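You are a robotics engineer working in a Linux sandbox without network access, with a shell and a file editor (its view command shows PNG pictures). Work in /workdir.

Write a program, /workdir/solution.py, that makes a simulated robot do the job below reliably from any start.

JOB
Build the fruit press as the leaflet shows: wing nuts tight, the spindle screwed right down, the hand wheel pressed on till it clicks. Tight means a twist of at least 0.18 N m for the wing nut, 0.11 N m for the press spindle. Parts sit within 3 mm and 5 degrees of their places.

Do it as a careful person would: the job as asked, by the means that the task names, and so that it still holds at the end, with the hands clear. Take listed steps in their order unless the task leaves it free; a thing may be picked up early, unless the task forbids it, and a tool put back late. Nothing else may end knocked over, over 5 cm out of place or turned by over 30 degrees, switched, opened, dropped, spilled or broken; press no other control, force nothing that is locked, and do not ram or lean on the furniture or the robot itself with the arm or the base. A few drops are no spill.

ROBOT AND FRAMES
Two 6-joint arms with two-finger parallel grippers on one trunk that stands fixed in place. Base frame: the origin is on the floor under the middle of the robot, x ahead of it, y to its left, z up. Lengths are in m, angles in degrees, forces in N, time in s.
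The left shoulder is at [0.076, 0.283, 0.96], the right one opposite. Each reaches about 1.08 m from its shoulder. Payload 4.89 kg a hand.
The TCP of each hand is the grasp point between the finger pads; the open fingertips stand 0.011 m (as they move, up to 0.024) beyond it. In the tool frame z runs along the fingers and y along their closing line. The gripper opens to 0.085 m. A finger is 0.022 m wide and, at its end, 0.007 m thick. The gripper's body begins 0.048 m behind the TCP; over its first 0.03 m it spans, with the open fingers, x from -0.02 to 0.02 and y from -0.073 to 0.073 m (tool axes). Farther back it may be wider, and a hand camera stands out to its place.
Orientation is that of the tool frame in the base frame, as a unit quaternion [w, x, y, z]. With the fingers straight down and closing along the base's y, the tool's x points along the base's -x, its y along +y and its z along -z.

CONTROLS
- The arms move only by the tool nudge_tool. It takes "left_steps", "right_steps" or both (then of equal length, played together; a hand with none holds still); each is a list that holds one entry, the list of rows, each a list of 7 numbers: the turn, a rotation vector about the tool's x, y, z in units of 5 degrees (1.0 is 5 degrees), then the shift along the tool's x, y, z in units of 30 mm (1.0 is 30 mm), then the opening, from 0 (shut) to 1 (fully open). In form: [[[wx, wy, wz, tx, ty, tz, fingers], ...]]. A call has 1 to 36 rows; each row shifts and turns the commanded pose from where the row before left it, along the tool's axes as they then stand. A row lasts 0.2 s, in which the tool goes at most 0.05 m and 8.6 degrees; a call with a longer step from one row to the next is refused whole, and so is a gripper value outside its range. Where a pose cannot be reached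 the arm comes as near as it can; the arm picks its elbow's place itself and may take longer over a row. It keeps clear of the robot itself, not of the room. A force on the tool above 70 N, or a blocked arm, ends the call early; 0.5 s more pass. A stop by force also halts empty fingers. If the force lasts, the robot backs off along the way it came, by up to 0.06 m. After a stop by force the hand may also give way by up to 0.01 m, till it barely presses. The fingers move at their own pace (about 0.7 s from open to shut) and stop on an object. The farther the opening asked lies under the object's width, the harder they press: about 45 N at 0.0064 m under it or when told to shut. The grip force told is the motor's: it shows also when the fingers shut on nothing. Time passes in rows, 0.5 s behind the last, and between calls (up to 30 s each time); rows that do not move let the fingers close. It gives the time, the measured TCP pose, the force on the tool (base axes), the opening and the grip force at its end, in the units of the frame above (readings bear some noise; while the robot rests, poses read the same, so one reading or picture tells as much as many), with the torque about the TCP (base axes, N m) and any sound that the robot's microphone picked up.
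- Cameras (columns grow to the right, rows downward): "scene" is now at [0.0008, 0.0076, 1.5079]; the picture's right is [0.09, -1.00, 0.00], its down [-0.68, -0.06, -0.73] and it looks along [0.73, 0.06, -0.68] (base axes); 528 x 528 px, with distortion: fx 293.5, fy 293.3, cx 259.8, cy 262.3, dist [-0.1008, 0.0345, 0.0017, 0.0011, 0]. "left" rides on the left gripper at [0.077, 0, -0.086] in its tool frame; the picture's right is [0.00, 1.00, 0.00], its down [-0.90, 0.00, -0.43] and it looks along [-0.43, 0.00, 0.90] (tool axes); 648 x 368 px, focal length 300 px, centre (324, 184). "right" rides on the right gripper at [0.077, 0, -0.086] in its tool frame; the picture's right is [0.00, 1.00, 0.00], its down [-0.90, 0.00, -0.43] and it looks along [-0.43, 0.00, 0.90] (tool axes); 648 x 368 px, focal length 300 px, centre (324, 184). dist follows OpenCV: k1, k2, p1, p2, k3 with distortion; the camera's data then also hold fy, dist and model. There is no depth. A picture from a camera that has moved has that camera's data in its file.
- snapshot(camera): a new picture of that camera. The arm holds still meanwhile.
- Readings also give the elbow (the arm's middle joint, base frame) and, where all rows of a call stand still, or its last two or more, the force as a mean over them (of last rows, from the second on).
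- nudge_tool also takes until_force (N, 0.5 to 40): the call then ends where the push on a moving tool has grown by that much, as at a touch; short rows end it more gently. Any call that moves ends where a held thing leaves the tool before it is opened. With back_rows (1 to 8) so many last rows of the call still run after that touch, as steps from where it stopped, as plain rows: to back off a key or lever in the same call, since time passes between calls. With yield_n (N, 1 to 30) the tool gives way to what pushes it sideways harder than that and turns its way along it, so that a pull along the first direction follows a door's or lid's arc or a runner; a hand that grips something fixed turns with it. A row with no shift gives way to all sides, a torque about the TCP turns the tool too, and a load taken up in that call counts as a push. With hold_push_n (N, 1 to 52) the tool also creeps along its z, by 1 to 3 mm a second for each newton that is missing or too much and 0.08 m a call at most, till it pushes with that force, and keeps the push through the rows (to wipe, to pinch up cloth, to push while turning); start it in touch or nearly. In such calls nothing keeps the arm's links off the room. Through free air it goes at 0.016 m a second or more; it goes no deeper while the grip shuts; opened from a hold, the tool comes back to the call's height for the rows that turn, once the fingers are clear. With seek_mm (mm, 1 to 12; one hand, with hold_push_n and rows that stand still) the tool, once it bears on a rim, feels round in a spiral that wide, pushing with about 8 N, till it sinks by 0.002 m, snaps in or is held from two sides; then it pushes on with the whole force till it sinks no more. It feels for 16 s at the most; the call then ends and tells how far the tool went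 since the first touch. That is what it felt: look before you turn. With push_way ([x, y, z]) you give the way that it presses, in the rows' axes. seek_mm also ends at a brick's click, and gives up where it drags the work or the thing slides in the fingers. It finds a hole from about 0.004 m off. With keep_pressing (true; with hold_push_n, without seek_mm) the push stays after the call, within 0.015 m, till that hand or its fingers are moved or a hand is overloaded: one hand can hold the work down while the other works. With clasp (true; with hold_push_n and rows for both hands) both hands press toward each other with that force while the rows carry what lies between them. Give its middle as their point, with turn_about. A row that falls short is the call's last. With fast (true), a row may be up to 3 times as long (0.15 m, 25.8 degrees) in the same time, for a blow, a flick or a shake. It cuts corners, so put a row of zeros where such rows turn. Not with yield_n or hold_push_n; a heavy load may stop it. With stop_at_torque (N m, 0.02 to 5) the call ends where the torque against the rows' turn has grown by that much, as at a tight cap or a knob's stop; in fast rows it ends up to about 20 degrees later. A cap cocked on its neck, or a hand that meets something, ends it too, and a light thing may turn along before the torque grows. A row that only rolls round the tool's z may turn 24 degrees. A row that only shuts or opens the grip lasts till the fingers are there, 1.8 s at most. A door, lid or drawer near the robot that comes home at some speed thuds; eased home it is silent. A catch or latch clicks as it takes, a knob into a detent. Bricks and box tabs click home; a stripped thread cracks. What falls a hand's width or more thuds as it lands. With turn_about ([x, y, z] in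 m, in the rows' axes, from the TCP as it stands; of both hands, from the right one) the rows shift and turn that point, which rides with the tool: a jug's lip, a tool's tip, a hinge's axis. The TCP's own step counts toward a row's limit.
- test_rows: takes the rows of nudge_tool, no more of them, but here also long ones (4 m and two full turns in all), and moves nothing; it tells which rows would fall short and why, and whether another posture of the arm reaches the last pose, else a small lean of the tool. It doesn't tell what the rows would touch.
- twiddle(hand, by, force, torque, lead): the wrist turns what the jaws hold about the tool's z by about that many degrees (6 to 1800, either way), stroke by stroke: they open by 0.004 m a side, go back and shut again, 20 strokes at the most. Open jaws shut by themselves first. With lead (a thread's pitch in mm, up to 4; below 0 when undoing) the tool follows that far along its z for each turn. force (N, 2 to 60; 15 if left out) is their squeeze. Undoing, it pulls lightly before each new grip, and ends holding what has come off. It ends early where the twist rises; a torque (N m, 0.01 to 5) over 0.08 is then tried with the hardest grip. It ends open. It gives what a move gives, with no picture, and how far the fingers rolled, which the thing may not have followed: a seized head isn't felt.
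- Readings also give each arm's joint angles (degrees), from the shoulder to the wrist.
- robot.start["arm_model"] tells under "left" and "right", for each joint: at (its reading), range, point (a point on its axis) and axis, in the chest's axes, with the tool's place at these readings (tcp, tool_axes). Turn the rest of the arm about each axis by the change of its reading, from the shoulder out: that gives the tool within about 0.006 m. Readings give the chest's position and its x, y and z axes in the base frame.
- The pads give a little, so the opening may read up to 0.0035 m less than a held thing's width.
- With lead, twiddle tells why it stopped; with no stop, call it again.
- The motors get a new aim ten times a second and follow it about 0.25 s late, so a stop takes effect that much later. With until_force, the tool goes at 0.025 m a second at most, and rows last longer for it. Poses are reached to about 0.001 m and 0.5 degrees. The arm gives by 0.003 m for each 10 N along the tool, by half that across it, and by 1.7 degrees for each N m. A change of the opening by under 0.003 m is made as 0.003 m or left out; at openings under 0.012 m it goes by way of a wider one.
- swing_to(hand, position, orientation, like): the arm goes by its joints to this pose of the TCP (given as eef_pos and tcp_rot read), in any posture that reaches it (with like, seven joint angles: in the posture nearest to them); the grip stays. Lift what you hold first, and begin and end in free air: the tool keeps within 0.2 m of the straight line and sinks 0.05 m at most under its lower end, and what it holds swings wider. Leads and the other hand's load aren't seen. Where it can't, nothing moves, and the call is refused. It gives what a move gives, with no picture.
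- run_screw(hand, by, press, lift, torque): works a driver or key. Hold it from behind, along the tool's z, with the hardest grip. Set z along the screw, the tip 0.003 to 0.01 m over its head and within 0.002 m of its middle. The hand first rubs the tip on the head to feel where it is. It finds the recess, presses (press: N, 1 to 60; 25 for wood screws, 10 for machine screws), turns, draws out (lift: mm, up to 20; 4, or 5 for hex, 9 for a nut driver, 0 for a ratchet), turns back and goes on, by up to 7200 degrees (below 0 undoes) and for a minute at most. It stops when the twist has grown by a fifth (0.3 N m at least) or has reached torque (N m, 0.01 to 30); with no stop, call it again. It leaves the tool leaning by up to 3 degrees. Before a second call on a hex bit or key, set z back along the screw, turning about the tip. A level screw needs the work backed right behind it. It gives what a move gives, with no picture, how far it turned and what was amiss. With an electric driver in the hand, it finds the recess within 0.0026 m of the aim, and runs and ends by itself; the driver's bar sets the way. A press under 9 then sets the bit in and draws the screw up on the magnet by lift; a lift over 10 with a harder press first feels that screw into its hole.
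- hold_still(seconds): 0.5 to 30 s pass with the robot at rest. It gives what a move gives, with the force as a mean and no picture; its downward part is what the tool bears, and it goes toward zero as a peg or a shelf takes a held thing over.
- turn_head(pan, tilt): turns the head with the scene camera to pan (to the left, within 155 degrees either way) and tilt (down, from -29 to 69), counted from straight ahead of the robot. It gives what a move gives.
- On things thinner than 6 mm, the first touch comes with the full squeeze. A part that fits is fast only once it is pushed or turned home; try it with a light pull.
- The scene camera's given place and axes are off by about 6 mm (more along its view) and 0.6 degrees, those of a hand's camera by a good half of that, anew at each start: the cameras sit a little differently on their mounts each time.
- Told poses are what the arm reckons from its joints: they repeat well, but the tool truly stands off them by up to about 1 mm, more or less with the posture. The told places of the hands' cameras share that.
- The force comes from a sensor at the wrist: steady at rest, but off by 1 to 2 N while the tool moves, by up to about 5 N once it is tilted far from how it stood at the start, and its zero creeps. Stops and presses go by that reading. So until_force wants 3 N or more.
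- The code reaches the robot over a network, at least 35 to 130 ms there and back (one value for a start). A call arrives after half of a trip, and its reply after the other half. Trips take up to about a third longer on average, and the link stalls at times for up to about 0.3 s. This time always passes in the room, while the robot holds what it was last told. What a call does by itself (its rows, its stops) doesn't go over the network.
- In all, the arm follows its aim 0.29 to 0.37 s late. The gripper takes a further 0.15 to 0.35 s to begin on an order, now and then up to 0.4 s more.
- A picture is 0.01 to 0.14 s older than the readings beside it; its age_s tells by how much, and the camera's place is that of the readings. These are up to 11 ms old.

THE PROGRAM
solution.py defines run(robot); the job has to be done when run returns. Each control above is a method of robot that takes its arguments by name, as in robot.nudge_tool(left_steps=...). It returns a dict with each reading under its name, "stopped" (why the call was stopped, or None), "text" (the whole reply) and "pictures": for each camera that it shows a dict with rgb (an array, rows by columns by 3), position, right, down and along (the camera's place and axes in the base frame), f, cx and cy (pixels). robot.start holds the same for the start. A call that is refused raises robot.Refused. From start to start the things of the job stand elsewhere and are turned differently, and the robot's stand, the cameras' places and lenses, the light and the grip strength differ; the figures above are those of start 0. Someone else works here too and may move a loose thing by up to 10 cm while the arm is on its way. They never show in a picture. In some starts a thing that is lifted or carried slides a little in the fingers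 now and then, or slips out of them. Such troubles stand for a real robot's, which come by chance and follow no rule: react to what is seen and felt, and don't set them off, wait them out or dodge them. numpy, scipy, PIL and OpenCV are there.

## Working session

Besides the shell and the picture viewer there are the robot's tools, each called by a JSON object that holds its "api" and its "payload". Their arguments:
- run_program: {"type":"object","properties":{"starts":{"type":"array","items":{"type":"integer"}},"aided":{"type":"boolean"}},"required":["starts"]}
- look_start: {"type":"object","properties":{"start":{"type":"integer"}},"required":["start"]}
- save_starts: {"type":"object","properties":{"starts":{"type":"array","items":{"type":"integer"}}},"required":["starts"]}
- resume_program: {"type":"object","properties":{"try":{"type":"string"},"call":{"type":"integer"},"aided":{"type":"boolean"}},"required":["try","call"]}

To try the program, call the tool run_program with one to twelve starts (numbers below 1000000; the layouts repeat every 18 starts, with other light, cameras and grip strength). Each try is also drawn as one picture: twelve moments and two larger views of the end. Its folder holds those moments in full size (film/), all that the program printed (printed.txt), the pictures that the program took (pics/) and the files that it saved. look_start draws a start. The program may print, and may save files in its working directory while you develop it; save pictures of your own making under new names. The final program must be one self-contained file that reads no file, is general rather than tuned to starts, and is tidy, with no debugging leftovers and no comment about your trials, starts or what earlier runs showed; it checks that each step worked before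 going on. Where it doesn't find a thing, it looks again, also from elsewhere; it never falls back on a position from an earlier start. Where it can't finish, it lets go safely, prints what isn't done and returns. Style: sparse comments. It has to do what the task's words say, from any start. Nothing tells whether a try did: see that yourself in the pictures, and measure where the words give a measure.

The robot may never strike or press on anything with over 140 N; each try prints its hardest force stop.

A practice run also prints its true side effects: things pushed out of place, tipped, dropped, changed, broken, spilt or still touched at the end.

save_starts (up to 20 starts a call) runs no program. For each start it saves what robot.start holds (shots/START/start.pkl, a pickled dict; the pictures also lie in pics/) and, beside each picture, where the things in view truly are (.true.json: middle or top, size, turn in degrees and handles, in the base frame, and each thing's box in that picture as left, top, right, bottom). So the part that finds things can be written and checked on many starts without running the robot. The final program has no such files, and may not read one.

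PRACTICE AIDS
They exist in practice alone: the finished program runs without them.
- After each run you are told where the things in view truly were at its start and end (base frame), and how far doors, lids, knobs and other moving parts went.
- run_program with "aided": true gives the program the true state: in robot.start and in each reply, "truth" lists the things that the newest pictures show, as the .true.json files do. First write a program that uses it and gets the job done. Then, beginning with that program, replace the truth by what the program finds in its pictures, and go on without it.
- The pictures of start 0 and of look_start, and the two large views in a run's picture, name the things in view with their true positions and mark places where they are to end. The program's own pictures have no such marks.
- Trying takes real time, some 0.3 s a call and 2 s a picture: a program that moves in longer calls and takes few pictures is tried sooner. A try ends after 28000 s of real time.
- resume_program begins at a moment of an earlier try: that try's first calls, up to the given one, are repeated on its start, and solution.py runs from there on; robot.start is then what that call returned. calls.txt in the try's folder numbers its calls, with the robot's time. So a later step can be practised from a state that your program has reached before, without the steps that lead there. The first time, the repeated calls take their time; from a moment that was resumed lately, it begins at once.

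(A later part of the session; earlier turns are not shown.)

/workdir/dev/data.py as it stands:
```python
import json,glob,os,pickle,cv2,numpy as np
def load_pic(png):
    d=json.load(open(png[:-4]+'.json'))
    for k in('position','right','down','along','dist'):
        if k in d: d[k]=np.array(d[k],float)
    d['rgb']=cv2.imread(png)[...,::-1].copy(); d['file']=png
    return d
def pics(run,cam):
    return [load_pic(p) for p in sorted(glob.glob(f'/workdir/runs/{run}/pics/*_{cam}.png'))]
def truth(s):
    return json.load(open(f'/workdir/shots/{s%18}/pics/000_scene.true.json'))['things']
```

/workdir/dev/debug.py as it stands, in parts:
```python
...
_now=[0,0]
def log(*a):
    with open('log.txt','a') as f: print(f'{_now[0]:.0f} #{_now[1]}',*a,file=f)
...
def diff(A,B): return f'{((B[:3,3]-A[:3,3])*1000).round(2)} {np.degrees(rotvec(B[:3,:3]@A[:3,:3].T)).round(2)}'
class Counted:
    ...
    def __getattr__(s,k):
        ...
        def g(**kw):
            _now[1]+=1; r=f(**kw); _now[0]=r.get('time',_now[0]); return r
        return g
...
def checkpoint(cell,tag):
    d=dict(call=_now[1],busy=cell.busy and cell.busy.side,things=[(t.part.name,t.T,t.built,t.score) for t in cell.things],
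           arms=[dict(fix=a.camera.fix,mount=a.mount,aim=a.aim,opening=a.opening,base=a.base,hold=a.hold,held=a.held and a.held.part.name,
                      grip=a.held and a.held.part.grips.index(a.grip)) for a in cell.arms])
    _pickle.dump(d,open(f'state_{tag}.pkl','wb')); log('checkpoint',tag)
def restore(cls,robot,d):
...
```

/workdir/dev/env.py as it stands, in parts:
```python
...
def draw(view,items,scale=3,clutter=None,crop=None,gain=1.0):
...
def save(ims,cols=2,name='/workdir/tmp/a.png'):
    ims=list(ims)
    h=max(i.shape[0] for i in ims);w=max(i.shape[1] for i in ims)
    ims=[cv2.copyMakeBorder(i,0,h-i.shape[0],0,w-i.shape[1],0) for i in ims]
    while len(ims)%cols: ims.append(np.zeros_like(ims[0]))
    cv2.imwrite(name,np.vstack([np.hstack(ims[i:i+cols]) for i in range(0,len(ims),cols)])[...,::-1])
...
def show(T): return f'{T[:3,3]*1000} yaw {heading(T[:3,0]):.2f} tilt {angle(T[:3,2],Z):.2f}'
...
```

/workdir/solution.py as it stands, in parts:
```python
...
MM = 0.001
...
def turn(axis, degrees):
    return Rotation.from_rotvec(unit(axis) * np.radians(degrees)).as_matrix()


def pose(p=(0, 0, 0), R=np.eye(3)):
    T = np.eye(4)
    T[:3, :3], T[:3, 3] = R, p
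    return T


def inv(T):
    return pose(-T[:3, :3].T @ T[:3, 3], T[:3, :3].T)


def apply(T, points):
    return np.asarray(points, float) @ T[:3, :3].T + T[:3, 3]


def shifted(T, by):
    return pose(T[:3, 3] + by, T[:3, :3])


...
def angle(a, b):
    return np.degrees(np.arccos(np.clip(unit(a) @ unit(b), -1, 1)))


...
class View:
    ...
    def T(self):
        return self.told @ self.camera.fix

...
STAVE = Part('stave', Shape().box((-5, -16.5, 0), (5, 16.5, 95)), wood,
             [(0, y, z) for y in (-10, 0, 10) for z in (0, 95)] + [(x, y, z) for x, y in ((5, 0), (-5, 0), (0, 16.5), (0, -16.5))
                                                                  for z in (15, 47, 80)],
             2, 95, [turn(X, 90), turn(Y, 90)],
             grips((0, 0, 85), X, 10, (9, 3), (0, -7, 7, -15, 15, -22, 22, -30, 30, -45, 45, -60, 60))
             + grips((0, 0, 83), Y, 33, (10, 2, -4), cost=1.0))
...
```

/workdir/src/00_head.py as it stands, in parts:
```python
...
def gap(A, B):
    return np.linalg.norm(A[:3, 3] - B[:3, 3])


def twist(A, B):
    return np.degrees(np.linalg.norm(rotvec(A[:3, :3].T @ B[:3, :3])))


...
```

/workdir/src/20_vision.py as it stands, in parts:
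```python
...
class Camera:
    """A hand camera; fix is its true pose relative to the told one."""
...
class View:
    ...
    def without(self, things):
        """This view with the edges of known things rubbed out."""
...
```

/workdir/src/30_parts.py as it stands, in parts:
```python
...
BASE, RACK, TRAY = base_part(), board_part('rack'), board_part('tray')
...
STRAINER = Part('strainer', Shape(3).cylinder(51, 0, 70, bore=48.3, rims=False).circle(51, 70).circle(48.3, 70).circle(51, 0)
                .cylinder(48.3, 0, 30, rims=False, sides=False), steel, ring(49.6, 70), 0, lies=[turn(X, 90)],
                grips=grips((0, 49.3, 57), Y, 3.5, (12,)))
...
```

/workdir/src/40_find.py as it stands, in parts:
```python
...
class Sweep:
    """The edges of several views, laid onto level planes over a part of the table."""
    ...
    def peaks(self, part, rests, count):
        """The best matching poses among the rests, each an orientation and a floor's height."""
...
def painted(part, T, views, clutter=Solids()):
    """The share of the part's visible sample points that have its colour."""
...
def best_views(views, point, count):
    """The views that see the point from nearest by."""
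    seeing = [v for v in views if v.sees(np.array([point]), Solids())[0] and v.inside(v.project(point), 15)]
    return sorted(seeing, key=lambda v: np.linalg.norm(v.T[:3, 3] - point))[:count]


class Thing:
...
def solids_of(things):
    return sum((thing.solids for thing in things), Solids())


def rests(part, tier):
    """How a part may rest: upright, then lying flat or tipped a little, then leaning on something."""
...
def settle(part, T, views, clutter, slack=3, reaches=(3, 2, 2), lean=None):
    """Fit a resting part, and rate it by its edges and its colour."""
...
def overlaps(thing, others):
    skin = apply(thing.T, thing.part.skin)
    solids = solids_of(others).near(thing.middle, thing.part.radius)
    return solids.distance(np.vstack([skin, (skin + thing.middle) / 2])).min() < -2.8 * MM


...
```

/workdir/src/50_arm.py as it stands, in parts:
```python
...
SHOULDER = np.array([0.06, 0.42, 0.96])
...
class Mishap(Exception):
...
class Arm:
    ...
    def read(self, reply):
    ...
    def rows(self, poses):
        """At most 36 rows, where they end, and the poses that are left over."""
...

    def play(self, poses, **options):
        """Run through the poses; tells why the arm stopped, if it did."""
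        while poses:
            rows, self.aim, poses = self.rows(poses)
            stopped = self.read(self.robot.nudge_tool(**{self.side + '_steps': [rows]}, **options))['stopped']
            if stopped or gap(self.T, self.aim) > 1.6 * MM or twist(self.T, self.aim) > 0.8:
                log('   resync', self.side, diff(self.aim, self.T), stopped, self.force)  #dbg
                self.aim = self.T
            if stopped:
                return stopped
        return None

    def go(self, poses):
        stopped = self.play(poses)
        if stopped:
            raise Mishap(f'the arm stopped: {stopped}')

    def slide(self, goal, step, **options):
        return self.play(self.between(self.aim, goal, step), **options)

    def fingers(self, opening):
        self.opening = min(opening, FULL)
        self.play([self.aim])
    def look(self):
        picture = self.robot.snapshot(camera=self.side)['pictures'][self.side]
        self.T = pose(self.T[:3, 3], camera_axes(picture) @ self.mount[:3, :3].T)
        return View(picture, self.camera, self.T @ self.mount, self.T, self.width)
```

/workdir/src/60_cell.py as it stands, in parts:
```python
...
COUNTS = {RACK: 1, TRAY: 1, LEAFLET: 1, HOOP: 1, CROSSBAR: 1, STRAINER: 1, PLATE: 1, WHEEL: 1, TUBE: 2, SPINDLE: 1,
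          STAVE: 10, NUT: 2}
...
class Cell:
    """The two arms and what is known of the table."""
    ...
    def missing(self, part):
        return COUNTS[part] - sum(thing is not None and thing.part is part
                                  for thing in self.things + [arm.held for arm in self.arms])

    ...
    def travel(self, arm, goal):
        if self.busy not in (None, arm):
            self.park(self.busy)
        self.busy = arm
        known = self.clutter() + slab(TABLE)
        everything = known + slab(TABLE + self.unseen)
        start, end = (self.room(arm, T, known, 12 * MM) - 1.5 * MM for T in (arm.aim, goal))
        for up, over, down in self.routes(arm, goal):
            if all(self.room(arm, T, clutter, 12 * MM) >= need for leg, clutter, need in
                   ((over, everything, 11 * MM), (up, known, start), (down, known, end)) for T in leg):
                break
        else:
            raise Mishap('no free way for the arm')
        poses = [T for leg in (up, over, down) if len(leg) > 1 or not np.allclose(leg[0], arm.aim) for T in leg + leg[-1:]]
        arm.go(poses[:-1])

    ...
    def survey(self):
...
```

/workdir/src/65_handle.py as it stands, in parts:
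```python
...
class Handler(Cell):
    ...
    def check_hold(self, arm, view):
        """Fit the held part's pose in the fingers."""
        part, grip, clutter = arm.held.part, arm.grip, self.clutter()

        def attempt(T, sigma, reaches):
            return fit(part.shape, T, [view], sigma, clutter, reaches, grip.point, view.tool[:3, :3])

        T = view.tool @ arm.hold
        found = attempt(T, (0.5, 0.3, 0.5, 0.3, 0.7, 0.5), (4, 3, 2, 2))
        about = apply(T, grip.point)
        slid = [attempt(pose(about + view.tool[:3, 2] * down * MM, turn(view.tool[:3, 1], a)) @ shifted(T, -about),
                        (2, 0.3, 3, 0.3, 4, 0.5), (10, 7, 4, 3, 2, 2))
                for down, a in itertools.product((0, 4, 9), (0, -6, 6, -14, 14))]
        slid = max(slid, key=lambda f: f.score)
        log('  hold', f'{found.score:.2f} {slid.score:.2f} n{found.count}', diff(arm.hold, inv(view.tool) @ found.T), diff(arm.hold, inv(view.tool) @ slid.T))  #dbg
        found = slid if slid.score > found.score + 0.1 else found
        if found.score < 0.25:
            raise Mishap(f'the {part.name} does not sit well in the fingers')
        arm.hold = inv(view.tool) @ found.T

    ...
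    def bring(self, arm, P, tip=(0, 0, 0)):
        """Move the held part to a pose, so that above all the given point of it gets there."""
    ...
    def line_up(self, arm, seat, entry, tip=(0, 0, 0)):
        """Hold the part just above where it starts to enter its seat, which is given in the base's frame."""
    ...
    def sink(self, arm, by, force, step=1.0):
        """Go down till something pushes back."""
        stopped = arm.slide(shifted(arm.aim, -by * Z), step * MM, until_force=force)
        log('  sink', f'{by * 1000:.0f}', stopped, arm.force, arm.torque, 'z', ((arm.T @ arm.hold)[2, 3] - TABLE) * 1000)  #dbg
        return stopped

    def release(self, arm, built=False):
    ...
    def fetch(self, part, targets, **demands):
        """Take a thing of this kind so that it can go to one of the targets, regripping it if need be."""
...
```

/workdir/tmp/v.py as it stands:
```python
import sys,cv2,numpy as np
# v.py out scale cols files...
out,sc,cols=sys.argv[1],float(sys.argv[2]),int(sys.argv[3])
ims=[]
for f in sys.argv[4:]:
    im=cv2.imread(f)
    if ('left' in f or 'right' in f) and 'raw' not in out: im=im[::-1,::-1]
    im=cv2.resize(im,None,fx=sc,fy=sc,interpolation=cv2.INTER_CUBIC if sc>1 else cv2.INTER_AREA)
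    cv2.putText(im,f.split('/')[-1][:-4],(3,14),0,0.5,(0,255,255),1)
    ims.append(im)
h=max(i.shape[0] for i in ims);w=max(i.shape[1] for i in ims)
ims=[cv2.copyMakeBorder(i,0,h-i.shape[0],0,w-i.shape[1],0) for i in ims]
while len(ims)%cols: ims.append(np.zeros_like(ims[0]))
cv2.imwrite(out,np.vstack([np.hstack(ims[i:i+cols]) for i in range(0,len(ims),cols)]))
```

```bash
cd /workdir; grep sink runs/009_start2/log.txt | cut -c1-420; grep "found 0 stave" runs/009_start2/log.txt; python3 tmp/v.py tmp/a.png 0.8 3 runs/009_start2/pics/{129,132,137,140,142,147,150,156}_left.png 2>&1 | tail -1; ls runs/009_start2/pics | tail -16 | tr '\n' ' '
```

```text
310 #133   sink 45 stopped in row 28 (left hand): the force on the tool changed by as much as was asked; the commanded pose now lies on the row's line, as far along as the tool got [-0.2  0.  -2.2] [-0.03 -0.05 -0.01] z 37.80139053259113
344 #152   sink 45 stopped in row 11 (left hand): the force on the tool changed by as much as was asked; the commanded pose now lies on the row's line, as far along as the tool got [ 0.   0.4 -0.1] [ 0.   -0.14 -0.01] z 53.27804687720994
181 #78   found 0 stave [756.4 529.9 750.2] y1.7 t0.5 0.56
181 #78   found 0 stave [733.7 395.7 749.9] y157.3 t0.3 0.52
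181 #78   found 0 stave [791.0 514.6 750.0] y176.6 t0.4 0.57
181 #78   found 0 stave [801.9 356.3 750.5] y146.0 t0.8 0.48
181 #78   found 0 stave [671.6 165.2 740.3] y170.3 t0.7 0.47
206 #86   found 0 stave [767.9 666.9 740.2] y23.5 t0.4 0.42
225 #94   found 0 stave [753.0 581.4 750.0] y0.8 t1.1 0.39
239 #102   found 0 stave [826.6 629.5 740.6] y70.3 t0.3 0.39
TypeError: 'NoneType' object is not subscriptable
156_left.json 156_left.png 159_left.json 159_left.png 164_left.json 164_left.png 168_left.json 168_left.png 170_left.json 170_left.png 176_left.json 176_left.png 179_left.json 179_left.png 185_left.json 185_left.png 
```

```bash
cd /workdir; ls runs/009_start2/pics/*left.png | sed 's/.*pics.//;s/_left.png//' | tr '\n' ' '; python3 tmp/v.py tmp/a.png 0.8 3 runs/009_start2/pics/{156,159,168,170,176,179}_left.png
```

```text
000 002 005 007 058 060 063 067 070 072 074 077 079 081 084 086 089 091 093 096 098 101 103 105 108 110 113 115 117 119 122 124 126 128 131 133 135 138 140 142 144 148 150 156 159 164 168 170 176 179 185 
```

View /workdir/tmp/a.png

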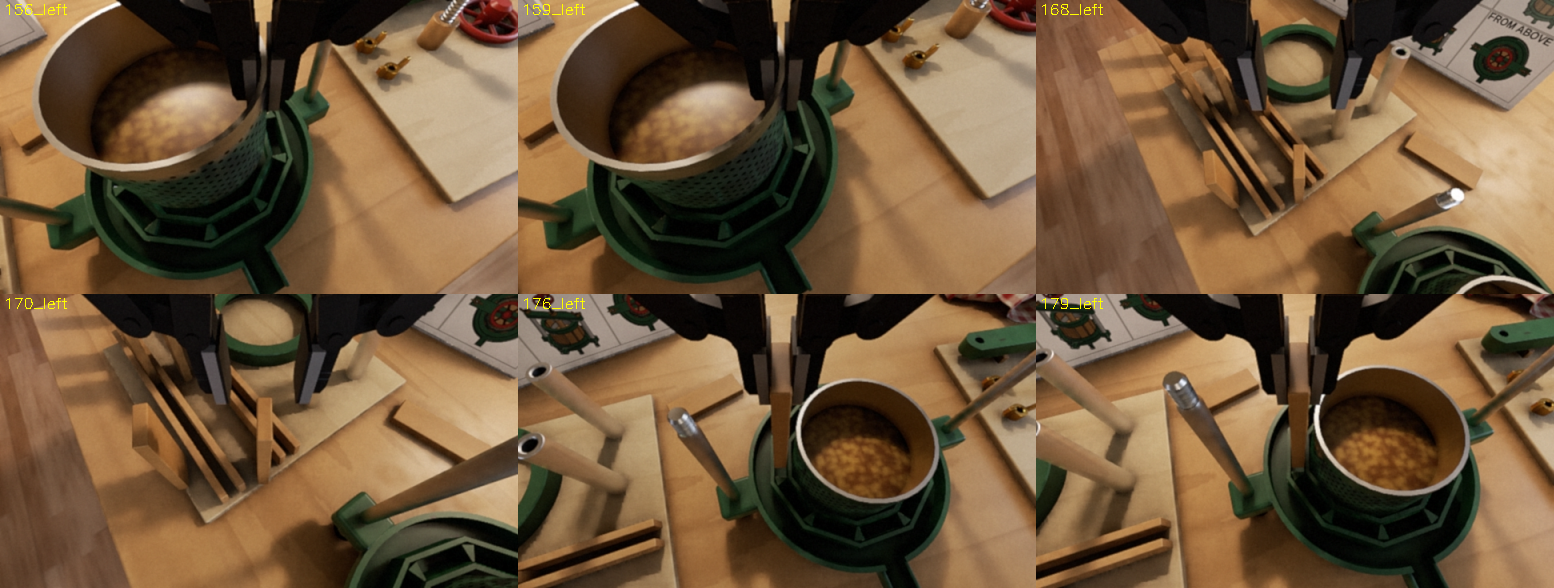

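```bash
cd /workdir; cat > dev/build.py <<'E'
import sys,glob,pickle,base64
# build.py [experiment.py ...] [state.pkl]: concatenates src/*.py (+ experiment) into solution.py; lines ending in '#dbg' are kept only in experiments
src=''.join(open(f).read() for f in sorted(glob.glob('/workdir/src/*.py')))
if len(sys.argv)>1:
    src+='\n'+open('/workdir/dev/debug.py').read()
    for f in sys.argv[1:]:
        if f.endswith('.pkl'):
            b=open(f,'rb').read(); print('call',pickle.loads(b)['call'])
            src+=f'\nimport base64\nSTATE=_pickle.loads(base64.b64decode({base64.b64encode(b)!r}))\n'
        else: src+='\n'+open(f).read()
else:
    src=''.join(l for l in src.splitlines(True) if not l.rstrip().endswith('#dbg'))
compile(src,'solution.py','exec')
open('/workdir/solution.py','w').write(src); print(len(src.splitlines()),'lines')
E
cat >> dev/debug.py <<'E'
_NAMES={'stave':'oak stave','hoop':'top hoop','strainer':'pulp strainer','plate':'pressing plate','spindle':'press spindle'}
_truth=[None]
def versus(part,T):
    m=apply(T,part.middle); c=[t for t in _truth[0] or [] if t['name']==_NAMES.get(part.name,part.name)]
    if not c: return 'no truth'
    t=min(c,key=lambda t:np.linalg.norm(m-t['centre']))
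    return f"true-est {((t['centre']-m)*1000).round(1)} tilt {t['tilt']} vs {angle(T[:3,2],Z):.1f}"
E
sed -i "s/_now\[0\]=r.get('time',_now\[0\]); return r/_now[0]=r.get('time',_now[0]); _truth[0]=r.get('truth',_truth[0]); return r/" dev/debug.py
sed -i "s/diff(self.aim, self.T), stopped, self.force)  #dbg/diff(self.aim, self.T), (stopped or '')[:75], self.force)  #dbg/" src/50_arm.py
sed -i "s/f'{by \* 1000:.0f}', stopped, arm.force/f'{by * 1000:.0f}', bool(stopped), arm.force/" src/65_handle.py
cat > tmp/x2.py <<'E'
@guarded
def run(robot):
    c=restore(Handler,robot,STATE)
    seat=pose(R=turn(Z,72))@pose([0.062,0,0.0385])
    plan=c.fetch(STAVE,[c.base.T@seat],entry=0.02); a=plan.arm
    seat=inv(c.base.T)@plan.target; h0=a.hold
    c.line_up(a,seat,0.02); a.look(); log('h0',versus(STAVE,a.T@h0),'fit',versus(STAVE,a.T@a.hold), diff(h0,a.hold))
    P=a.base@seat; Q=a.base@pose(R=turn(Z,72))
    for dr,dt in [(0,0),(0,1),(0,2),(0,3),(0,-1),(0,-2),(0,-3),(1,0),(2,0),(-1,0),(-2,0)]:
        c.bring(a,shifted(P,Q[:3,:3]@[dr*MM,dt*MM,0.024])); f0=a.force; t0=a.torque
        s=a.slide(shifted(a.aim,-0.032*Z),MM,until_force=4)
        log('probe',dr,dt,bool(s),'tip',apply(inv(Q),(a.T@a.hold)[:3,3])*1000,(a.force-f0)@Q[:3,:3],(a.torque-t0)@Q[:3,:3])
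        a.go([shifted(a.aim,Z*(P[2,3]+0.024-(a.aim@a.hold)[2,3]))])
    v=a.look(); c.check_hold(a,v)
E
python3 dev/build.py tmp/x2.py runs/009_start2/state_strainer.pkl
```

```text
call 136
1417 lines
```

{"api": "resume_program", "payload": {"try": "009_start2", "call": 136, "aided": true}}

```text
start 2: the program ran to its end; ended at 421 s after 66 calls; force stops 0; side effects: wj stave4 is still touched; picture: runs/010_start2/film.png
truly, at the start (base frame, m): press base middle [0.825, 0.16, 0.834], turned -88.0 degrees; oak stave middle [0.755, 0.582, 0.797], turned -88.0 degrees; oak stave middle [0.757, 0.529, 0.797], turned -88.0 degrees; oak stave middle [0.792, 0.514, 0.797], turned -93.0 degrees; oak stave middle [0.733, 0.395, 0.797], turned -111.0 degrees; oak stave middle [0.802, 0.355, 0.797], turned 56.0 degrees; oak stave middle [0.827, 0.63, 0.787], turned -19.0 degrees; oak stave middle [0.769, 0.666, 0.787], turned 114.0 degrees; oak stave middle [0.824, 0.479, 0.797], turned -88.0 degrees; oak stave middle [0.984, 0.284, 0.745], turned 17.0 degrees; oak stave middle [0.672, 0.165, 0.787], turned 79.0 degrees; pulp strainer middle [0.759, -0.096, 0.785], turned -95.0 degrees; top hoop middle [0.92, 0.528, 0.76], turned -88.0 degrees; pressing plate middle [0.706, -0.334, 0.782], turned 77.0 degrees; crossbar middle [0.937, -0.183, 0.776], turned -95.0 degrees; spacer tube middle [0.893, 0.392, 0.802], turned -88.0 degrees
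truly, at the end (base frame, m): press base middle [0.825, 0.16, 0.834], turned -88.0 degrees; oak stave middle [0.733, 0.395, 0.797], turned -111.0 degrees; oak stave middle [0.856, 0.22, 0.85], turned -16.0 degrees; oak stave middle [0.984, 0.284, 0.745], turned 17.0 degrees; oak stave middle [0.672, 0.165, 0.787], turned 79.0 degrees; pulp strainer middle [0.838, 0.161, 0.813], turned -93.0 degrees; top hoop middle [0.92, 0.528, 0.76], turned -88.0 degrees; pressing plate middle [0.706, -0.334, 0.782], turned 77.0 degrees; crossbar middle [0.937, -0.183, 0.776], turned -95.0 degrees; spacer tube middle [0.893, 0.392, 0.802], turned -88.0 degrees; spacer tube middle [0.963, 0.395, 0.802], turned -88.0 degrees; wing nut middle [0.849, -0.074, 0.76], turned -95.0 degrees; wing nut middle [0.893, -0.078, 0.76], turned -95.0 degrees; press spindle middle [0.864, -0.156, 0.803], turned -95.0 degrees; hand wheel middle [0.855, -0.251, 0.764], turned -95.0 degrees; stave board middle [0.864, 0.481, 0.757], turned -88.0 degrees
```

```bash
cd /workdir; cut -c1-200 runs/010*/log.txt | grep -v "bring\|resync"
```

```text
0 #136 plan stave  left 0.02 w10 [801.6 354.9 851.0] y-124.0 t0.8 -> [854.9 220.7 879.1] y163.8 t0.0
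320 #139   refit stave 0.68 [ 0.69 -0.18  0.08] [-0.17 -0.07  0.32]
322 #141   refit stave 0.68 [-0.2  -0.23 -0.08] [ 0.33 -0.08  0.02]
327 #143   shut 9.9 [-0.3  0.2 -0.2] [-1.03  0.46 -0.4 ] [-0.06 -0.12  0.16]
329 #144   lifted 9.9 [ 0.2 -0.1 -1.9] [ 0.02  0.02 -0.02]
336 #146   hold 0.55 0.62 n106 [ 0.34 -0.13  0.18] [-0.07  0.17  0.08] [-0.21 -0.24  2.6 ] [-0.04  1.88 -0.07]
336 #146   base 0.72 n641 [ 0.51 -0.37 -0.04] [0.02 0.01 0.07]
339 #149   hold 0.57 0.59 n107 [-0.21 -0.15  0.03] [ 0.04 -0.08  0.17] [3.97 0.56 0.04] [-0.35  3.26  0.27]
339 #149   base 0.70 n607 [-0.1   0.21 -0.01] [ 0.02  0.01 -0.04]
341 #152 h0 true-est [ 0.4 -0.1 -0.7] tilt 1 vs 0.1 fit true-est [ 0.5  0.1 -0.5] tilt 1 vs 0.2 [ 0.14 -0.28  0.21] [-0.03  0.09  0.24]
349 #155 probe 0 0 True tip [61.91 -0.74 38.5 ] [-0.96 -0.28  1.2 ] [ 0.02 -0.04  0.  ]
355 #160 probe 0 1 True tip [61.45  1.64 58.2 ] [ 0.11 -0.38  1.6 ] [ 0.04 -0.02 -0.  ]
360 #164 probe 0 2 True tip [62.27  1.67 58.  ] [-0.18  0.26  0.9 ] [-0.07 -0.04  0.01]
364 #168 probe 0 3 True tip [61.61  3.25 58.  ] [0.17 0.15 0.9 ] [ 0.03  0.04 -0.01]
374 #173 probe 0 -1 True tip [61.52 -0.85 38.4 ] [-0.21  0.36  0.6 ] [-0.04 -0.03 -0.01]
380 #177 probe 0 -2 True tip [61.63 -1.33 55.5 ] [0.59 1.21 1.2 ] [0.01 0.11 0.01]
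386 #182 probe 0 -3 True tip [62.25 -1.57 56.  ] [-0.58 -0.17  0.9 ] [ 0.07 -0.04 -0.02]
396 #187 probe 1 0 True tip [61.7  -0.58 38.3 ] [-1.56 -1.08  1.  ] [ 0.02  0.06 -0.03]
401 #191 probe 2 0 True tip [62.58  0.15 56.  ] [-0.11 -0.34  0.5 ] [ 0.05  0.11 -0.01]
410 #195 probe -1 0 True tip [61.29 -0.57 38.5 ] [ 0.21 -0.36  0.9 ] [ 0.03 -0.07  0.  ]
420 #200 probe -2 0 True tip [61.11 -0.6  38.6 ] [-0.48 -0.14  1.6 ] [-0.01 -0.06  0.03]
421 #202   hold 0.55 0.64 n106 [ 0.15  0.56 -0.  ] [-0.34  0.14  0.32] [-0.29  0.48  2.13] [-0.34  1.7   0.17]
421 #202 cpu 0.90838657
```

```bash
cd /workdir; ls runs/010*/pics/*left.png | tr '\n' ' '; python3 - <<'E'
import cv2,glob,numpy as np
f=sorted(glob.glob('/workdir/runs/010*/pics/*left.png'))
ims=[cv2.resize(cv2.imread(x)[::-1,::-1][30:260,270:380],None,fx=4,fy=4,interpolation=cv2.INTER_CUBIC) for x in f[-6:]]
cv2.imwrite('/workdir/tmp/a.png',np.hstack(ims[:4]))
E
```

```text
runs/010_start2/pics/165_left.png runs/010_start2/pics/169_left.png runs/010_start2/pics/171_left.png runs/010_start2/pics/177_left.png runs/010_start2/pics/180_left.png runs/010_start2/pics/183_left.png runs/010_start2/pics/237_left.png 
```

View /workdir/tmp/a.png

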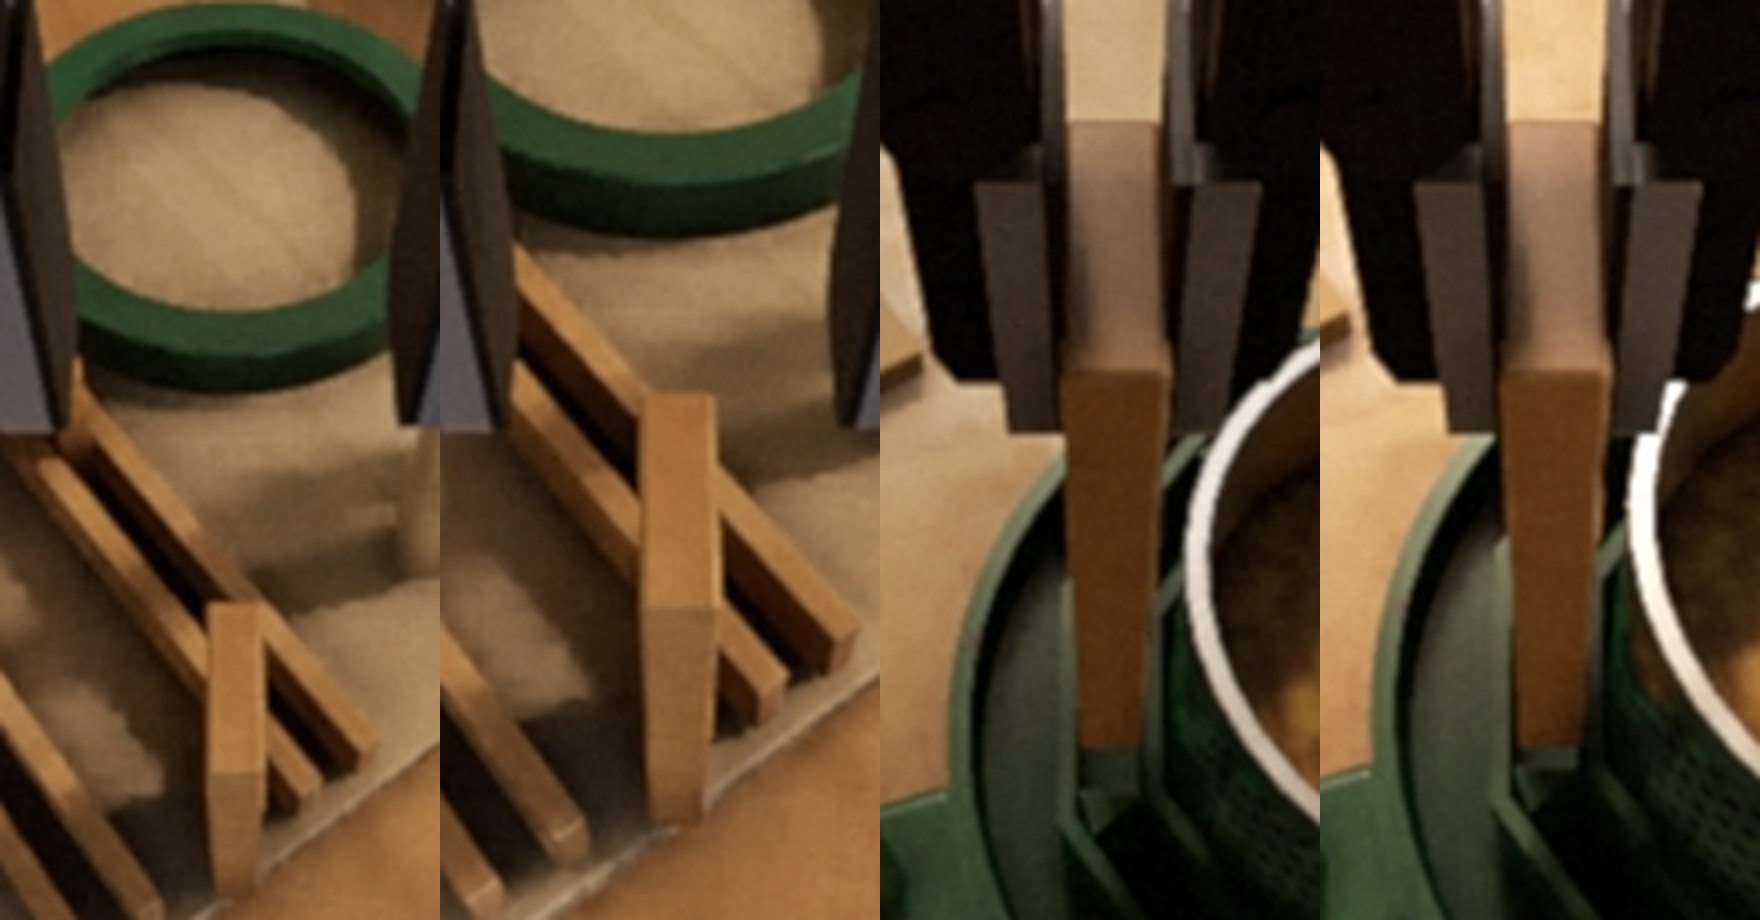

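```bash
cd /workdir; cat >> dev/debug.py <<'E'
_look=Arm.look; _cell=[None]
def _l(self):
    v=_look(self); c=_cell[0]
    with open('views.pkl','ab') as f:
        _pickle.dump(dict(call=_now[1],side=self.side,told=v.told,tool=v.tool,width=self.width,fix=self.camera.fix,hold=self.hold,held=self.held and self.held.part.name,
                          things=[(t.part.name,t.T,t.built) for t in c.things]),f)
    return v
Arm.look=_l
_init=Cell.__init__
def _i(self,robot): _init(self,robot); _cell[0]=self
Cell.__init__=_i
E
cat >> dev/env.py <<'E'
PARTS={p.name:p for p in list(COUNTS)+[BASE]}
def recorded(run):
    """views by call number, with .meta"""
    run=glob.glob(f'/workdir/runs/{run}*')[0]; metas=[]
    with open(run+'/views.pkl','rb') as f:
        while True:
            try: metas.append(pickle.load(f))
            except EOFError: break
    out={}
    for side in('left','right'):
        m=[x for x in metas if x['side']==side]
        if not m: continue
        files=sorted(glob.glob(f'{run}/pics/*_{side}.png'),key=lambda f:int(f.split('/')[-1].split('_')[0]))[-len(m):]
        for x,f in zip(m,files): x['file']=f; x['fix_last']=m[-1]['fix']; out[x['call']]=x
    class Lazy(dict):
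        def __getitem__(s,k):
            x=dict.__getitem__(s,k); cam=Camera(); cam.fix=x['fix_last']; p=load_pic(x['file'])
            v=View(p,cam,x['told'],x['tool'],x['width']); v.raw=p['rgb']; v.meta=x
            v.things=[Thing(PARTS[n],T) for n,T,b in x['things']]
            return v
    return Lazy(sorted(out.items()))
E
python3 - <<'E'
p='/workdir/src/50_arm.py'; s=open(p).read()
a=s.index('    def play(self'); b=s.index('    def slide(self')
s=s[:a]+'''    def play(self, poses, **options):
        """Run through the poses; tells why the arm stopped, if it did."""
        while poses:
            rows, self.aim, poses = self.rows(poses)
            stopped = self.read(self.robot.nudge_tool(**{self.side + '_steps': [rows]}, **options))['stopped']
            if stopped or gap(self.T, self.aim) > 8 * MM or twist(self.T, self.aim) > 3:
                log('   resync', self.side, diff(self.aim, self.T), (stopped or '')[:75], self.force)  #dbg
                self.aim = self.T
            if stopped:
                return stopped
        return None

    def go(self, poses):
        """Move through free air and come to rest."""
        stopped = self.play(poses + poses[-1:])
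        if stopped:
            raise Mishap(f'the arm stopped: {stopped}')
        if np.abs(self.T - self.aim)[:3, 3].max() > 0.9 * MM or twist(self.T, self.aim) > 0.7:
            log('   trim', self.side, diff(self.aim, self.T))  #dbg
            self.aim = self.T

'''+s[b:]
open(p,'w').write(s)
p='/workdir/src/60_cell.py'; s=open(p).read()
s=s.replace("arm.go(poses[:-1])","arm.go(poses or [goal])")
open(p,'w').write(s)
E
cat > src/70_job.py <<'E'


# ---------------------------------------------------------------- the job

FLOOR, MOUTH = 38.5 * MM, 58.3 * MM
POCKETS = [pose(R=turn(Z, 36 * k)) @ pose([0.062, 0, FLOOR]) for k in range(10)]


class Job(Handler):
    def seat_of(self, plan):
        return inv(self.base.T) @ plan.target

    def height(self, arm):
        """How high the held part's foot is above the base's."""
        return (inv(arm.base) @ arm.T @ arm.hold)[2, 3]
E
cat > tmp/x3.py <<'E'
@guarded
def run(robot):
    c=Job(robot); c.survey(); log({p.name:c.missing(p) for p in COUNTS if c.missing(p)}); checkpoint(c,'survey')
    plan=c.fetch(STRAINER,[c.base.T@pose([0,0,0.038])],entry=0.02); a=plan.arm
    c.line_up(a,c.seat_of(plan),0.0205); c.sink(a,0.030,6); c.release(a,True); checkpoint(c,'strainer')
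    for P in sorted(POCKETS,key=lambda P:-np.linalg.norm((c.base.T@P)[:2,3]-SHOULDER[:2])):
        plan=c.fetch(STAVE,[c.base.T@P],entry=0.02); a=plan.arm
        c.line_up(a,c.seat_of(plan),0.02); log(versus(STAVE,a.T@a.hold)); c.sink(a,0.030,8)
        if c.height(a)>0.042: c.sink(a,c.height(a)-0.034,14)
        c.release(a,True)
    checkpoint(c,'staves')
E
python3 - <<'E'
p='/workdir/src/65_handle.py'; s=open(p).read()
s=s.replace("found = slid if slid.score > found.score + 0.1 else found","found = slid if slid.score > found.score + 0.2 else found")
open(p,'w').write(s)
E
python3 dev/build.py tmp/x3.py
```

```text
1441 lines
```

{"api": "run_program", "payload": {"starts": [2,6], "aided": true}}

```text
start 2: the program ran to its end; ended at 563 s after 236 calls; force stops 0; side effects: none; picture: runs/011_start2/film.png
truly, at the start (base frame, m): press base middle [0.825, 0.16, 0.834], turned -88.0 degrees; oak stave middle [0.755, 0.582, 0.797], turned -88.0 degrees; oak stave middle [0.757, 0.529, 0.797], turned -88.0 degrees; oak stave middle [0.792, 0.514, 0.797], turned -93.0 degrees; oak stave middle [0.733, 0.395, 0.797], turned -111.0 degrees; oak stave middle [0.802, 0.355, 0.797], turned 56.0 degrees; oak stave middle [0.827, 0.63, 0.787], turned -19.0 degrees; oak stave middle [0.769, 0.666, 0.787], turned 114.0 degrees; oak stave middle [0.824, 0.479, 0.797], turned -88.0 degrees; oak stave middle [0.984, 0.284, 0.745], turned 17.0 degrees; oak stave middle [0.672, 0.165, 0.787], turned 79.0 degrees; pulp strainer middle [0.759, -0.096, 0.785], turned -95.0 degrees; top hoop middle [0.92, 0.528, 0.76], turned -88.0 degrees; pressing plate middle [0.706, -0.334, 0.782], turned 77.0 degrees; crossbar middle [0.937, -0.183, 0.776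], turned -95.0 degrees; spacer tube middle [0.893, 0.392, 0.802], turned -88.0 degrees
truly, at the end (base frame, m): press base middle [0.825, 0.16, 0.834], turned -88.0 degrees; oak stave middle [0.855, 0.221, 0.825], turned 164.0 degrees; oak stave middle [0.82, 0.101, 0.825], turned 164.0 degrees; oak stave middle [0.887, 0.199, 0.825], turned 128.0 degrees; oak stave middle [0.858, 0.102, 0.825], turned -160.0 degrees; oak stave middle [0.9, 0.163, 0.825], turned -88.0 degrees; oak stave middle [0.824, 0.479, 0.797], turned -88.0 degrees; oak stave middle [0.984, 0.284, 0.745], turned 17.0 degrees; oak stave middle [0.889, 0.126, 0.825], turned -124.0 degrees; pulp strainer middle [0.837, 0.161, 0.813], turned -94.0 degrees; top hoop middle [0.92, 0.528, 0.76], turned -88.0 degrees; pressing plate middle [0.706, -0.334, 0.782], turned 77.0 degrees; crossbar middle [0.937, -0.183, 0.776], turned -95.0 degrees; spacer tube middle [0.893, 0.392, 0.802], turned -88.0 degrees; spacer tube middle [0.963, 0.395, 0.802], turned -88.0 degrees; wing nut middle [0.849, -0.074, 0.76], turned -95.0 degrees
EXC Mishap('no way to grip the stave was found')

start 6: the program ran to its end; ended at 1231 s after 510 calls; force stops 0; side effects: none; picture: runs/011_start6/film.png
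truly, at the start (base frame, m): press base middle [0.828, 0.112, 0.834], turned -89.0 degrees; oak stave middle [0.745, 0.531, 0.797], turned -90.0 degrees; oak stave middle [0.745, 0.478, 0.797], turned -90.0 degrees; oak stave middle [0.671, 0.551, 0.787], turned 141.0 degrees; oak stave middle [1.011, 0.355, 0.787], turned -42.0 degrees; oak stave middle [0.972, 0.243, 0.787], turned -8.0 degrees; oak stave middle [0.834, 0.596, 0.787], turned -145.0 degrees; oak stave middle [0.658, 0.413, 0.787], turned -94.0 degrees; oak stave middle [0.81, 0.425, 0.797], turned -90.0 degrees; oak stave middle [0.675, 0.356, 0.787], turned -40.0 degrees; oak stave middle [1.014, 0.142, 0.787], turned -91.0 degrees; pulp strainer middle [0.759, -0.103, 0.785], turned -90.0 degrees; top hoop middle [0.908, 0.47, 0.76], turned -90.0 degrees; pressing plate middle [0.738, -0.267, 0.787], turned 32.0 degrees; crossbar middle [0.944, -0.173, 0.776], turned -90.0 degrees; spacer tube middle [0.875, 0.335, 0.802], turned -90.0 degrees
truly, at the end (base frame, m): press base middle [0.828, 0.112, 0.834], turned -89.0 degrees; oak stave middle [0.778, 0.111, 0.825], turned 91.0 degrees; oak stave middle [0.758, 0.491, 0.797], turned -100.0 degrees; oak stave middle [0.822, 0.053, 0.825], turned 162.0 degrees; oak stave middle [0.791, 0.075, 0.825], turned -53.0 degrees; oak stave middle [0.891, 0.076, 0.825], turned 54.0 degrees; oak stave middle [0.858, 0.171, 0.825], turned 162.0 degrees; oak stave middle [0.89, 0.149, 0.825], turned 127.0 degrees; oak stave middle [0.902, 0.112, 0.825], turned 90.0 degrees; oak stave middle [0.82, 0.17, 0.825], turned -161.0 degrees; pulp strainer middle [0.84, 0.112, 0.813], turned -89.0 degrees; top hoop middle [0.917, 0.455, 0.76], turned -100.0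 degrees; pressing plate middle [0.738, -0.267, 0.787], turned 32.0 degrees; crossbar middle [0.944, -0.173, 0.776], turned -90.0 degrees; spacer tube middle [0.862, 0.327, 0.802], turned -99.0 degrees; spacer tube middle [0.931, 0.315, 0.802], turned -100.0 degrees
EXC Mishap('no stave was found')
```

```bash
cd /workdir; for s in 2 6; do echo == $s; grep -v "found 0\|bring\|trim\| base \|true-est\|lifted\|resync\|shut\|hold\|^ " runs/011_start$s/log.txt | cut -c1-150 | awk '/refit/{ if ($5>0.5) next} /sink/{print $1,$2,"sink",$NF+0; next} {print}' ; done
```

```text
== 2
50 #18 calib right [837.8 161.1 740.0] y1.8 t0.0 0.84 [-2.07 -3.75 -5.98] [-0.05 -0.23 -0.58]
150 #55 calib left [837.7 161.2 740.0] y1.9 t0.0 0.78 [-0.58 -5.15  1.81] [-0.04  0.26 -0.03]
225 #87   confirm stave [769.1 666.6 740.3] y24.5 t0.4 0.41
241 #95   confirm stave [827.1 630.3 740.0] y70.0 t0.5 0.43
259 #103   confirm stave [802.5 355.5 750.1] y148.1 t0.2 0.47
259 #103   found 1 stave [998.3 239.2 744.0] y172.6 t89.7 0.46
280 #111   confirm stave [998.7 239.1 745.0] y10.6 t89.8 0.59
280 #111 {'stave': 3}
280 #111 checkpoint survey
280 #111 plan strainer  left 0.00 w4 [734.6 -138.3 819.3] y150.0 t0.2 -> [814.5 117.7 847.3] y151.9 t0.0
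317 #127 sink 37.9764
321 #129 checkpoint strainer
321 #129 plan stave  left 0.08 w10 [672.4 164.2 840.8] y81.1 t0.7 -> [888.3 126.3 879.1] y-124.2 t0.0
357 #146 sink 38.4307
361 #148 plan stave  left 0.06 w10 [802.7 355.3 850.6] y-121.9 t0.2 -> [899.7 162.7 879.1] y92.0 t0.0
399 #165 sink 38.3535
402 #167 plan stave  left 0.03 w10 [734.1 395.4 850.2] y-113.3 t0.3 -> [858.6 102.6 879.0] y-160.0 t0.0
438 #182 sink 37.7009
441 #184 plan stave  left 0.05 w10 [792.1 514.4 849.9] y-93.6 t0.7 -> [886.4 198.4 879.2] y127.8 t0.1
478 #199 sink 37.9912
481 #201 plan stave  left 0.04 w10 [757.3 529.9 850.3] y-88.4 t0.4 -> [820.8 101.0 879.0] y164.0 t0.1
517 #216 sink 37.6304
520 #218 plan stave  left 0.03 w10 [754.9 582.6 849.8] y-88.3 t1.7 -> [854.4 220.4 879.3] y163.9 t0.1
529 #221   refit stave 0.49 [ 1.23  1.55 -0.07] [ 0.04 -0.61  3.13]
559 #234 sink 37.004
563 #236 Traceback (most recent call last):
<run_path>.Mishap: no way to grip the stave was found

563 #236 cpu 32.069622192000004
== 6
49 #18 calib right [840.1 111.0 739.8] y0.8 t0.0 0.82 [-0.05 -1.9  -0.89] [-0.19 -0.28  0.36]
148 #55 calib left [839.9 112.0 739.9] y0.7 t0.0 0.85 [0.1  1.61 1.68] [-0.07  0.37 -0.09]
197 #79 {}
197 #79 checkpoint survey
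197 #79 plan strainer  left 0.00 w4 [734.2 -146.5 819.7] y150.0 t0.2 -> [815.8 69.0 847.2] y150.7 t0.0
238 #95 sink 37.6558
242 #97 checkpoint strainer
242 #97 plan stave  left 0.41 w10 [969.6 243.1 839.9] y172.6 t7.0 -> [889.6 74.8 878.8] y-125.3 t7.0
275 #113 sink 37.4897
278 #115 plan stave  left 0.31 w10 [809.9 423.2 849.7] y-90.2 t7.2 -> [902.1 114.5 878.9] y90.6 t7.0
317 #132 sink 37.2324
320 #134 plan stave  left 0.04 w10 [674.0 356.6 841.3] y140.9 t0.3 -> [860.3 53.7 879.0] y-161.4 t0.0
355 #148 sink 38.2415
358 #150 plan stave  left 0.05 w10 [657.9 413.5 841.0] y-93.7 t0.4 -> [889.8 149.2 879.0] y126.7 t0.0
365 #153   refit stave 0.41 [-0.72  0.77  0.04] [ 0.06 -0.3   2.38]
396 #167 sink 38.1787
399 #169 plan stave  left 0.04 w10 [744.7 478.0 850.2] y-90.0 t0.2 -> [821.7 53.2 879.1] y162.7 t0.1
407 #172   refit stave 0.23 [-0.26  0.58  0.01] [-0.03 -0.14  0.61]
443 #192   confirm stave [766.8 542.9 749.4] y169.5 t0.3 0.55
443 #192 plan stave  left 0.03 w10 [670.9 550.9 840.6] y140.9 t0.3 -> [821.7 53.2 879.1] y162.7 t0.1
479 #207 sink 39.0819
483 #209 plan stave  left 0.00 w10 [833.8 595.8 840.4] y-144.0 t0.1 -> [858.7 171.2 879.0] y162.7 t0.1
526 #228 sink 37.5841
529 #230 plan stave  left 0.52 w10 [1007.8 357.6 839.5] y138.5 t15.1 -> [787.9 78.3 878.6] y126.7 t15.0
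566 #248 sink 37.6534
569 #250 plan stave stage left 3.26 w33 [1009.1 141.8 835.5] y-179.3 t20.1 -> [966.9 214.9 835.7] y150.0 t20.0
596 #262 sink -1.05115
600 #264 plan stave  left 1.19 w10 [968.0 207.2 839.4] y60.1 t22.0 -> [814.6 169.5 877.9] y18.7 t21.9
634 #281 sink 37.9295
638 #283 plan stave stage left 1.09 w33 [744.7 531.1 846.1] y179.6 t0.1 -> [910.9 472.2 846.5] y180.0 t0.0
646 #286   refit stave 0.15 [ 0.18 -0.93  0.01] [0.15 0.02 1.98]
668 #298 plan stave  left 0.06 w10 [767.3 542.9 849.9] y-100.5 t0.3 -> [777.7 111.5 879.1] y90.7 t0.1
712 #315 sink 37.9223
782 #349   confirm stave [757.9 491.4 749.2] y169.0 t0.4 0.53
876 #383   confirm stave [741.4 -484.0 742.3] y91.0 t2.6 0.11
890 #391   confirm stave [724.0 -476.9 750.9] y91.5 t0.9 0.07
890 #391   found 2 stave [1060.7 -332.4 764.3] y-98.0 t63.6 0.33
929 #399   confirm stave [1060.4 -331.6 763.7] y-97.6 t62.5 0.22
1112 #474   found 1 stave [1004.0 -328.4 753.9] y91.2 t87.9 0.34
1135 #482   confirm stave [1002.3 -328.4 754.2] y90.1 t87.8 0.26
1135 #482   found 1 stave [1235.1 -4.3 786.9] y0.6 t89.8 0.41
1167 #492   confirm stave [1233.6 -4.2 786.7] y-3.4 t87.0 0.08
1167 #492   found 2 stave [1073.1 -317.9 754.2] y-89.5 t84.3 0.34
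1214 #502   confirm stave [1072.9 -317.1 756.4] y-88.7 t86.7 0.24
1214 #502   found 2 stave [1139.5 -316.2 765.1] y-79.1 t83.5 0.34
1230 #510   confirm stave [1140.5 -319.7 766.4] y-80.6 t84.6 0.29
1230 #510 Traceback (most recent call last):
<run_path>.Mishap: no stave was found

1230 #510 cpu 129.43586095999999
```

```bash
cd /workdir; cat > tmp/g1.py <<'E'
exec(open('dev/env.py').read())
R=recorded('011_start2'); ks=[k for k in R if 40<k<=80 and dict.__getitem__(R,k)['side']=='left']
V=[R[k] for k in ks]; last=R[max(k for k in R if k<=114)].things
P=pose([0.824,0.479,0.75],turn(Z,2))
t=settle(STAVE,P,V,solids_of(last)); print(t.score,show(t.T),painted(STAVE,t.T,V,solids_of(last)), overlaps(t,last))
W=[v.without(last) for v in V]; t=settle(STAVE,P,W,solids_of(last)); print(t.score)
S=Sweep(W,(.57,.06),(1.26,.78)); print([(round(float(s),2),(T[:2,3]*1000).round().tolist()) for s,T in S.peaks(STAVE,rests(STAVE,0),14)])
B=best_views(V,t.top,6)
save([draw(v,[(STAVE.shape,t.T)],3,solids_of(last),(t.middle,60)) for v in B]+[draw(v,[],3,None,(t.middle,60)) for v in B],6)
E
python3 tmp/g1.py
```

```text
0.41597770437693243 [823.8538 478.3614 749.9379] yaw 2.33 tilt 0.36 0.9459459459459459 False
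0.2919609641670593
[(0.3, [826.0, 630.0]), (0.27, [769.0, 666.0]), (0.25, [1134.0, 675.0]), (0.23, [1171.0, 460.0]), (0.23, [1130.0, 661.0]), (0.22, [1135.0, 664.0]), (0.22, [1168.0, 469.0]), (0.22, [1208.0, 474.0]), (0.22, [1196.0, 454.0]), (0.21, [1162.0, 466.0]), (0.21, [1125.0, 649.0]), (0.21, [1138.0, 651.0]), (0.21, [1176.0, 452.0]), (0.21, [1196.0, 485.0])]
```

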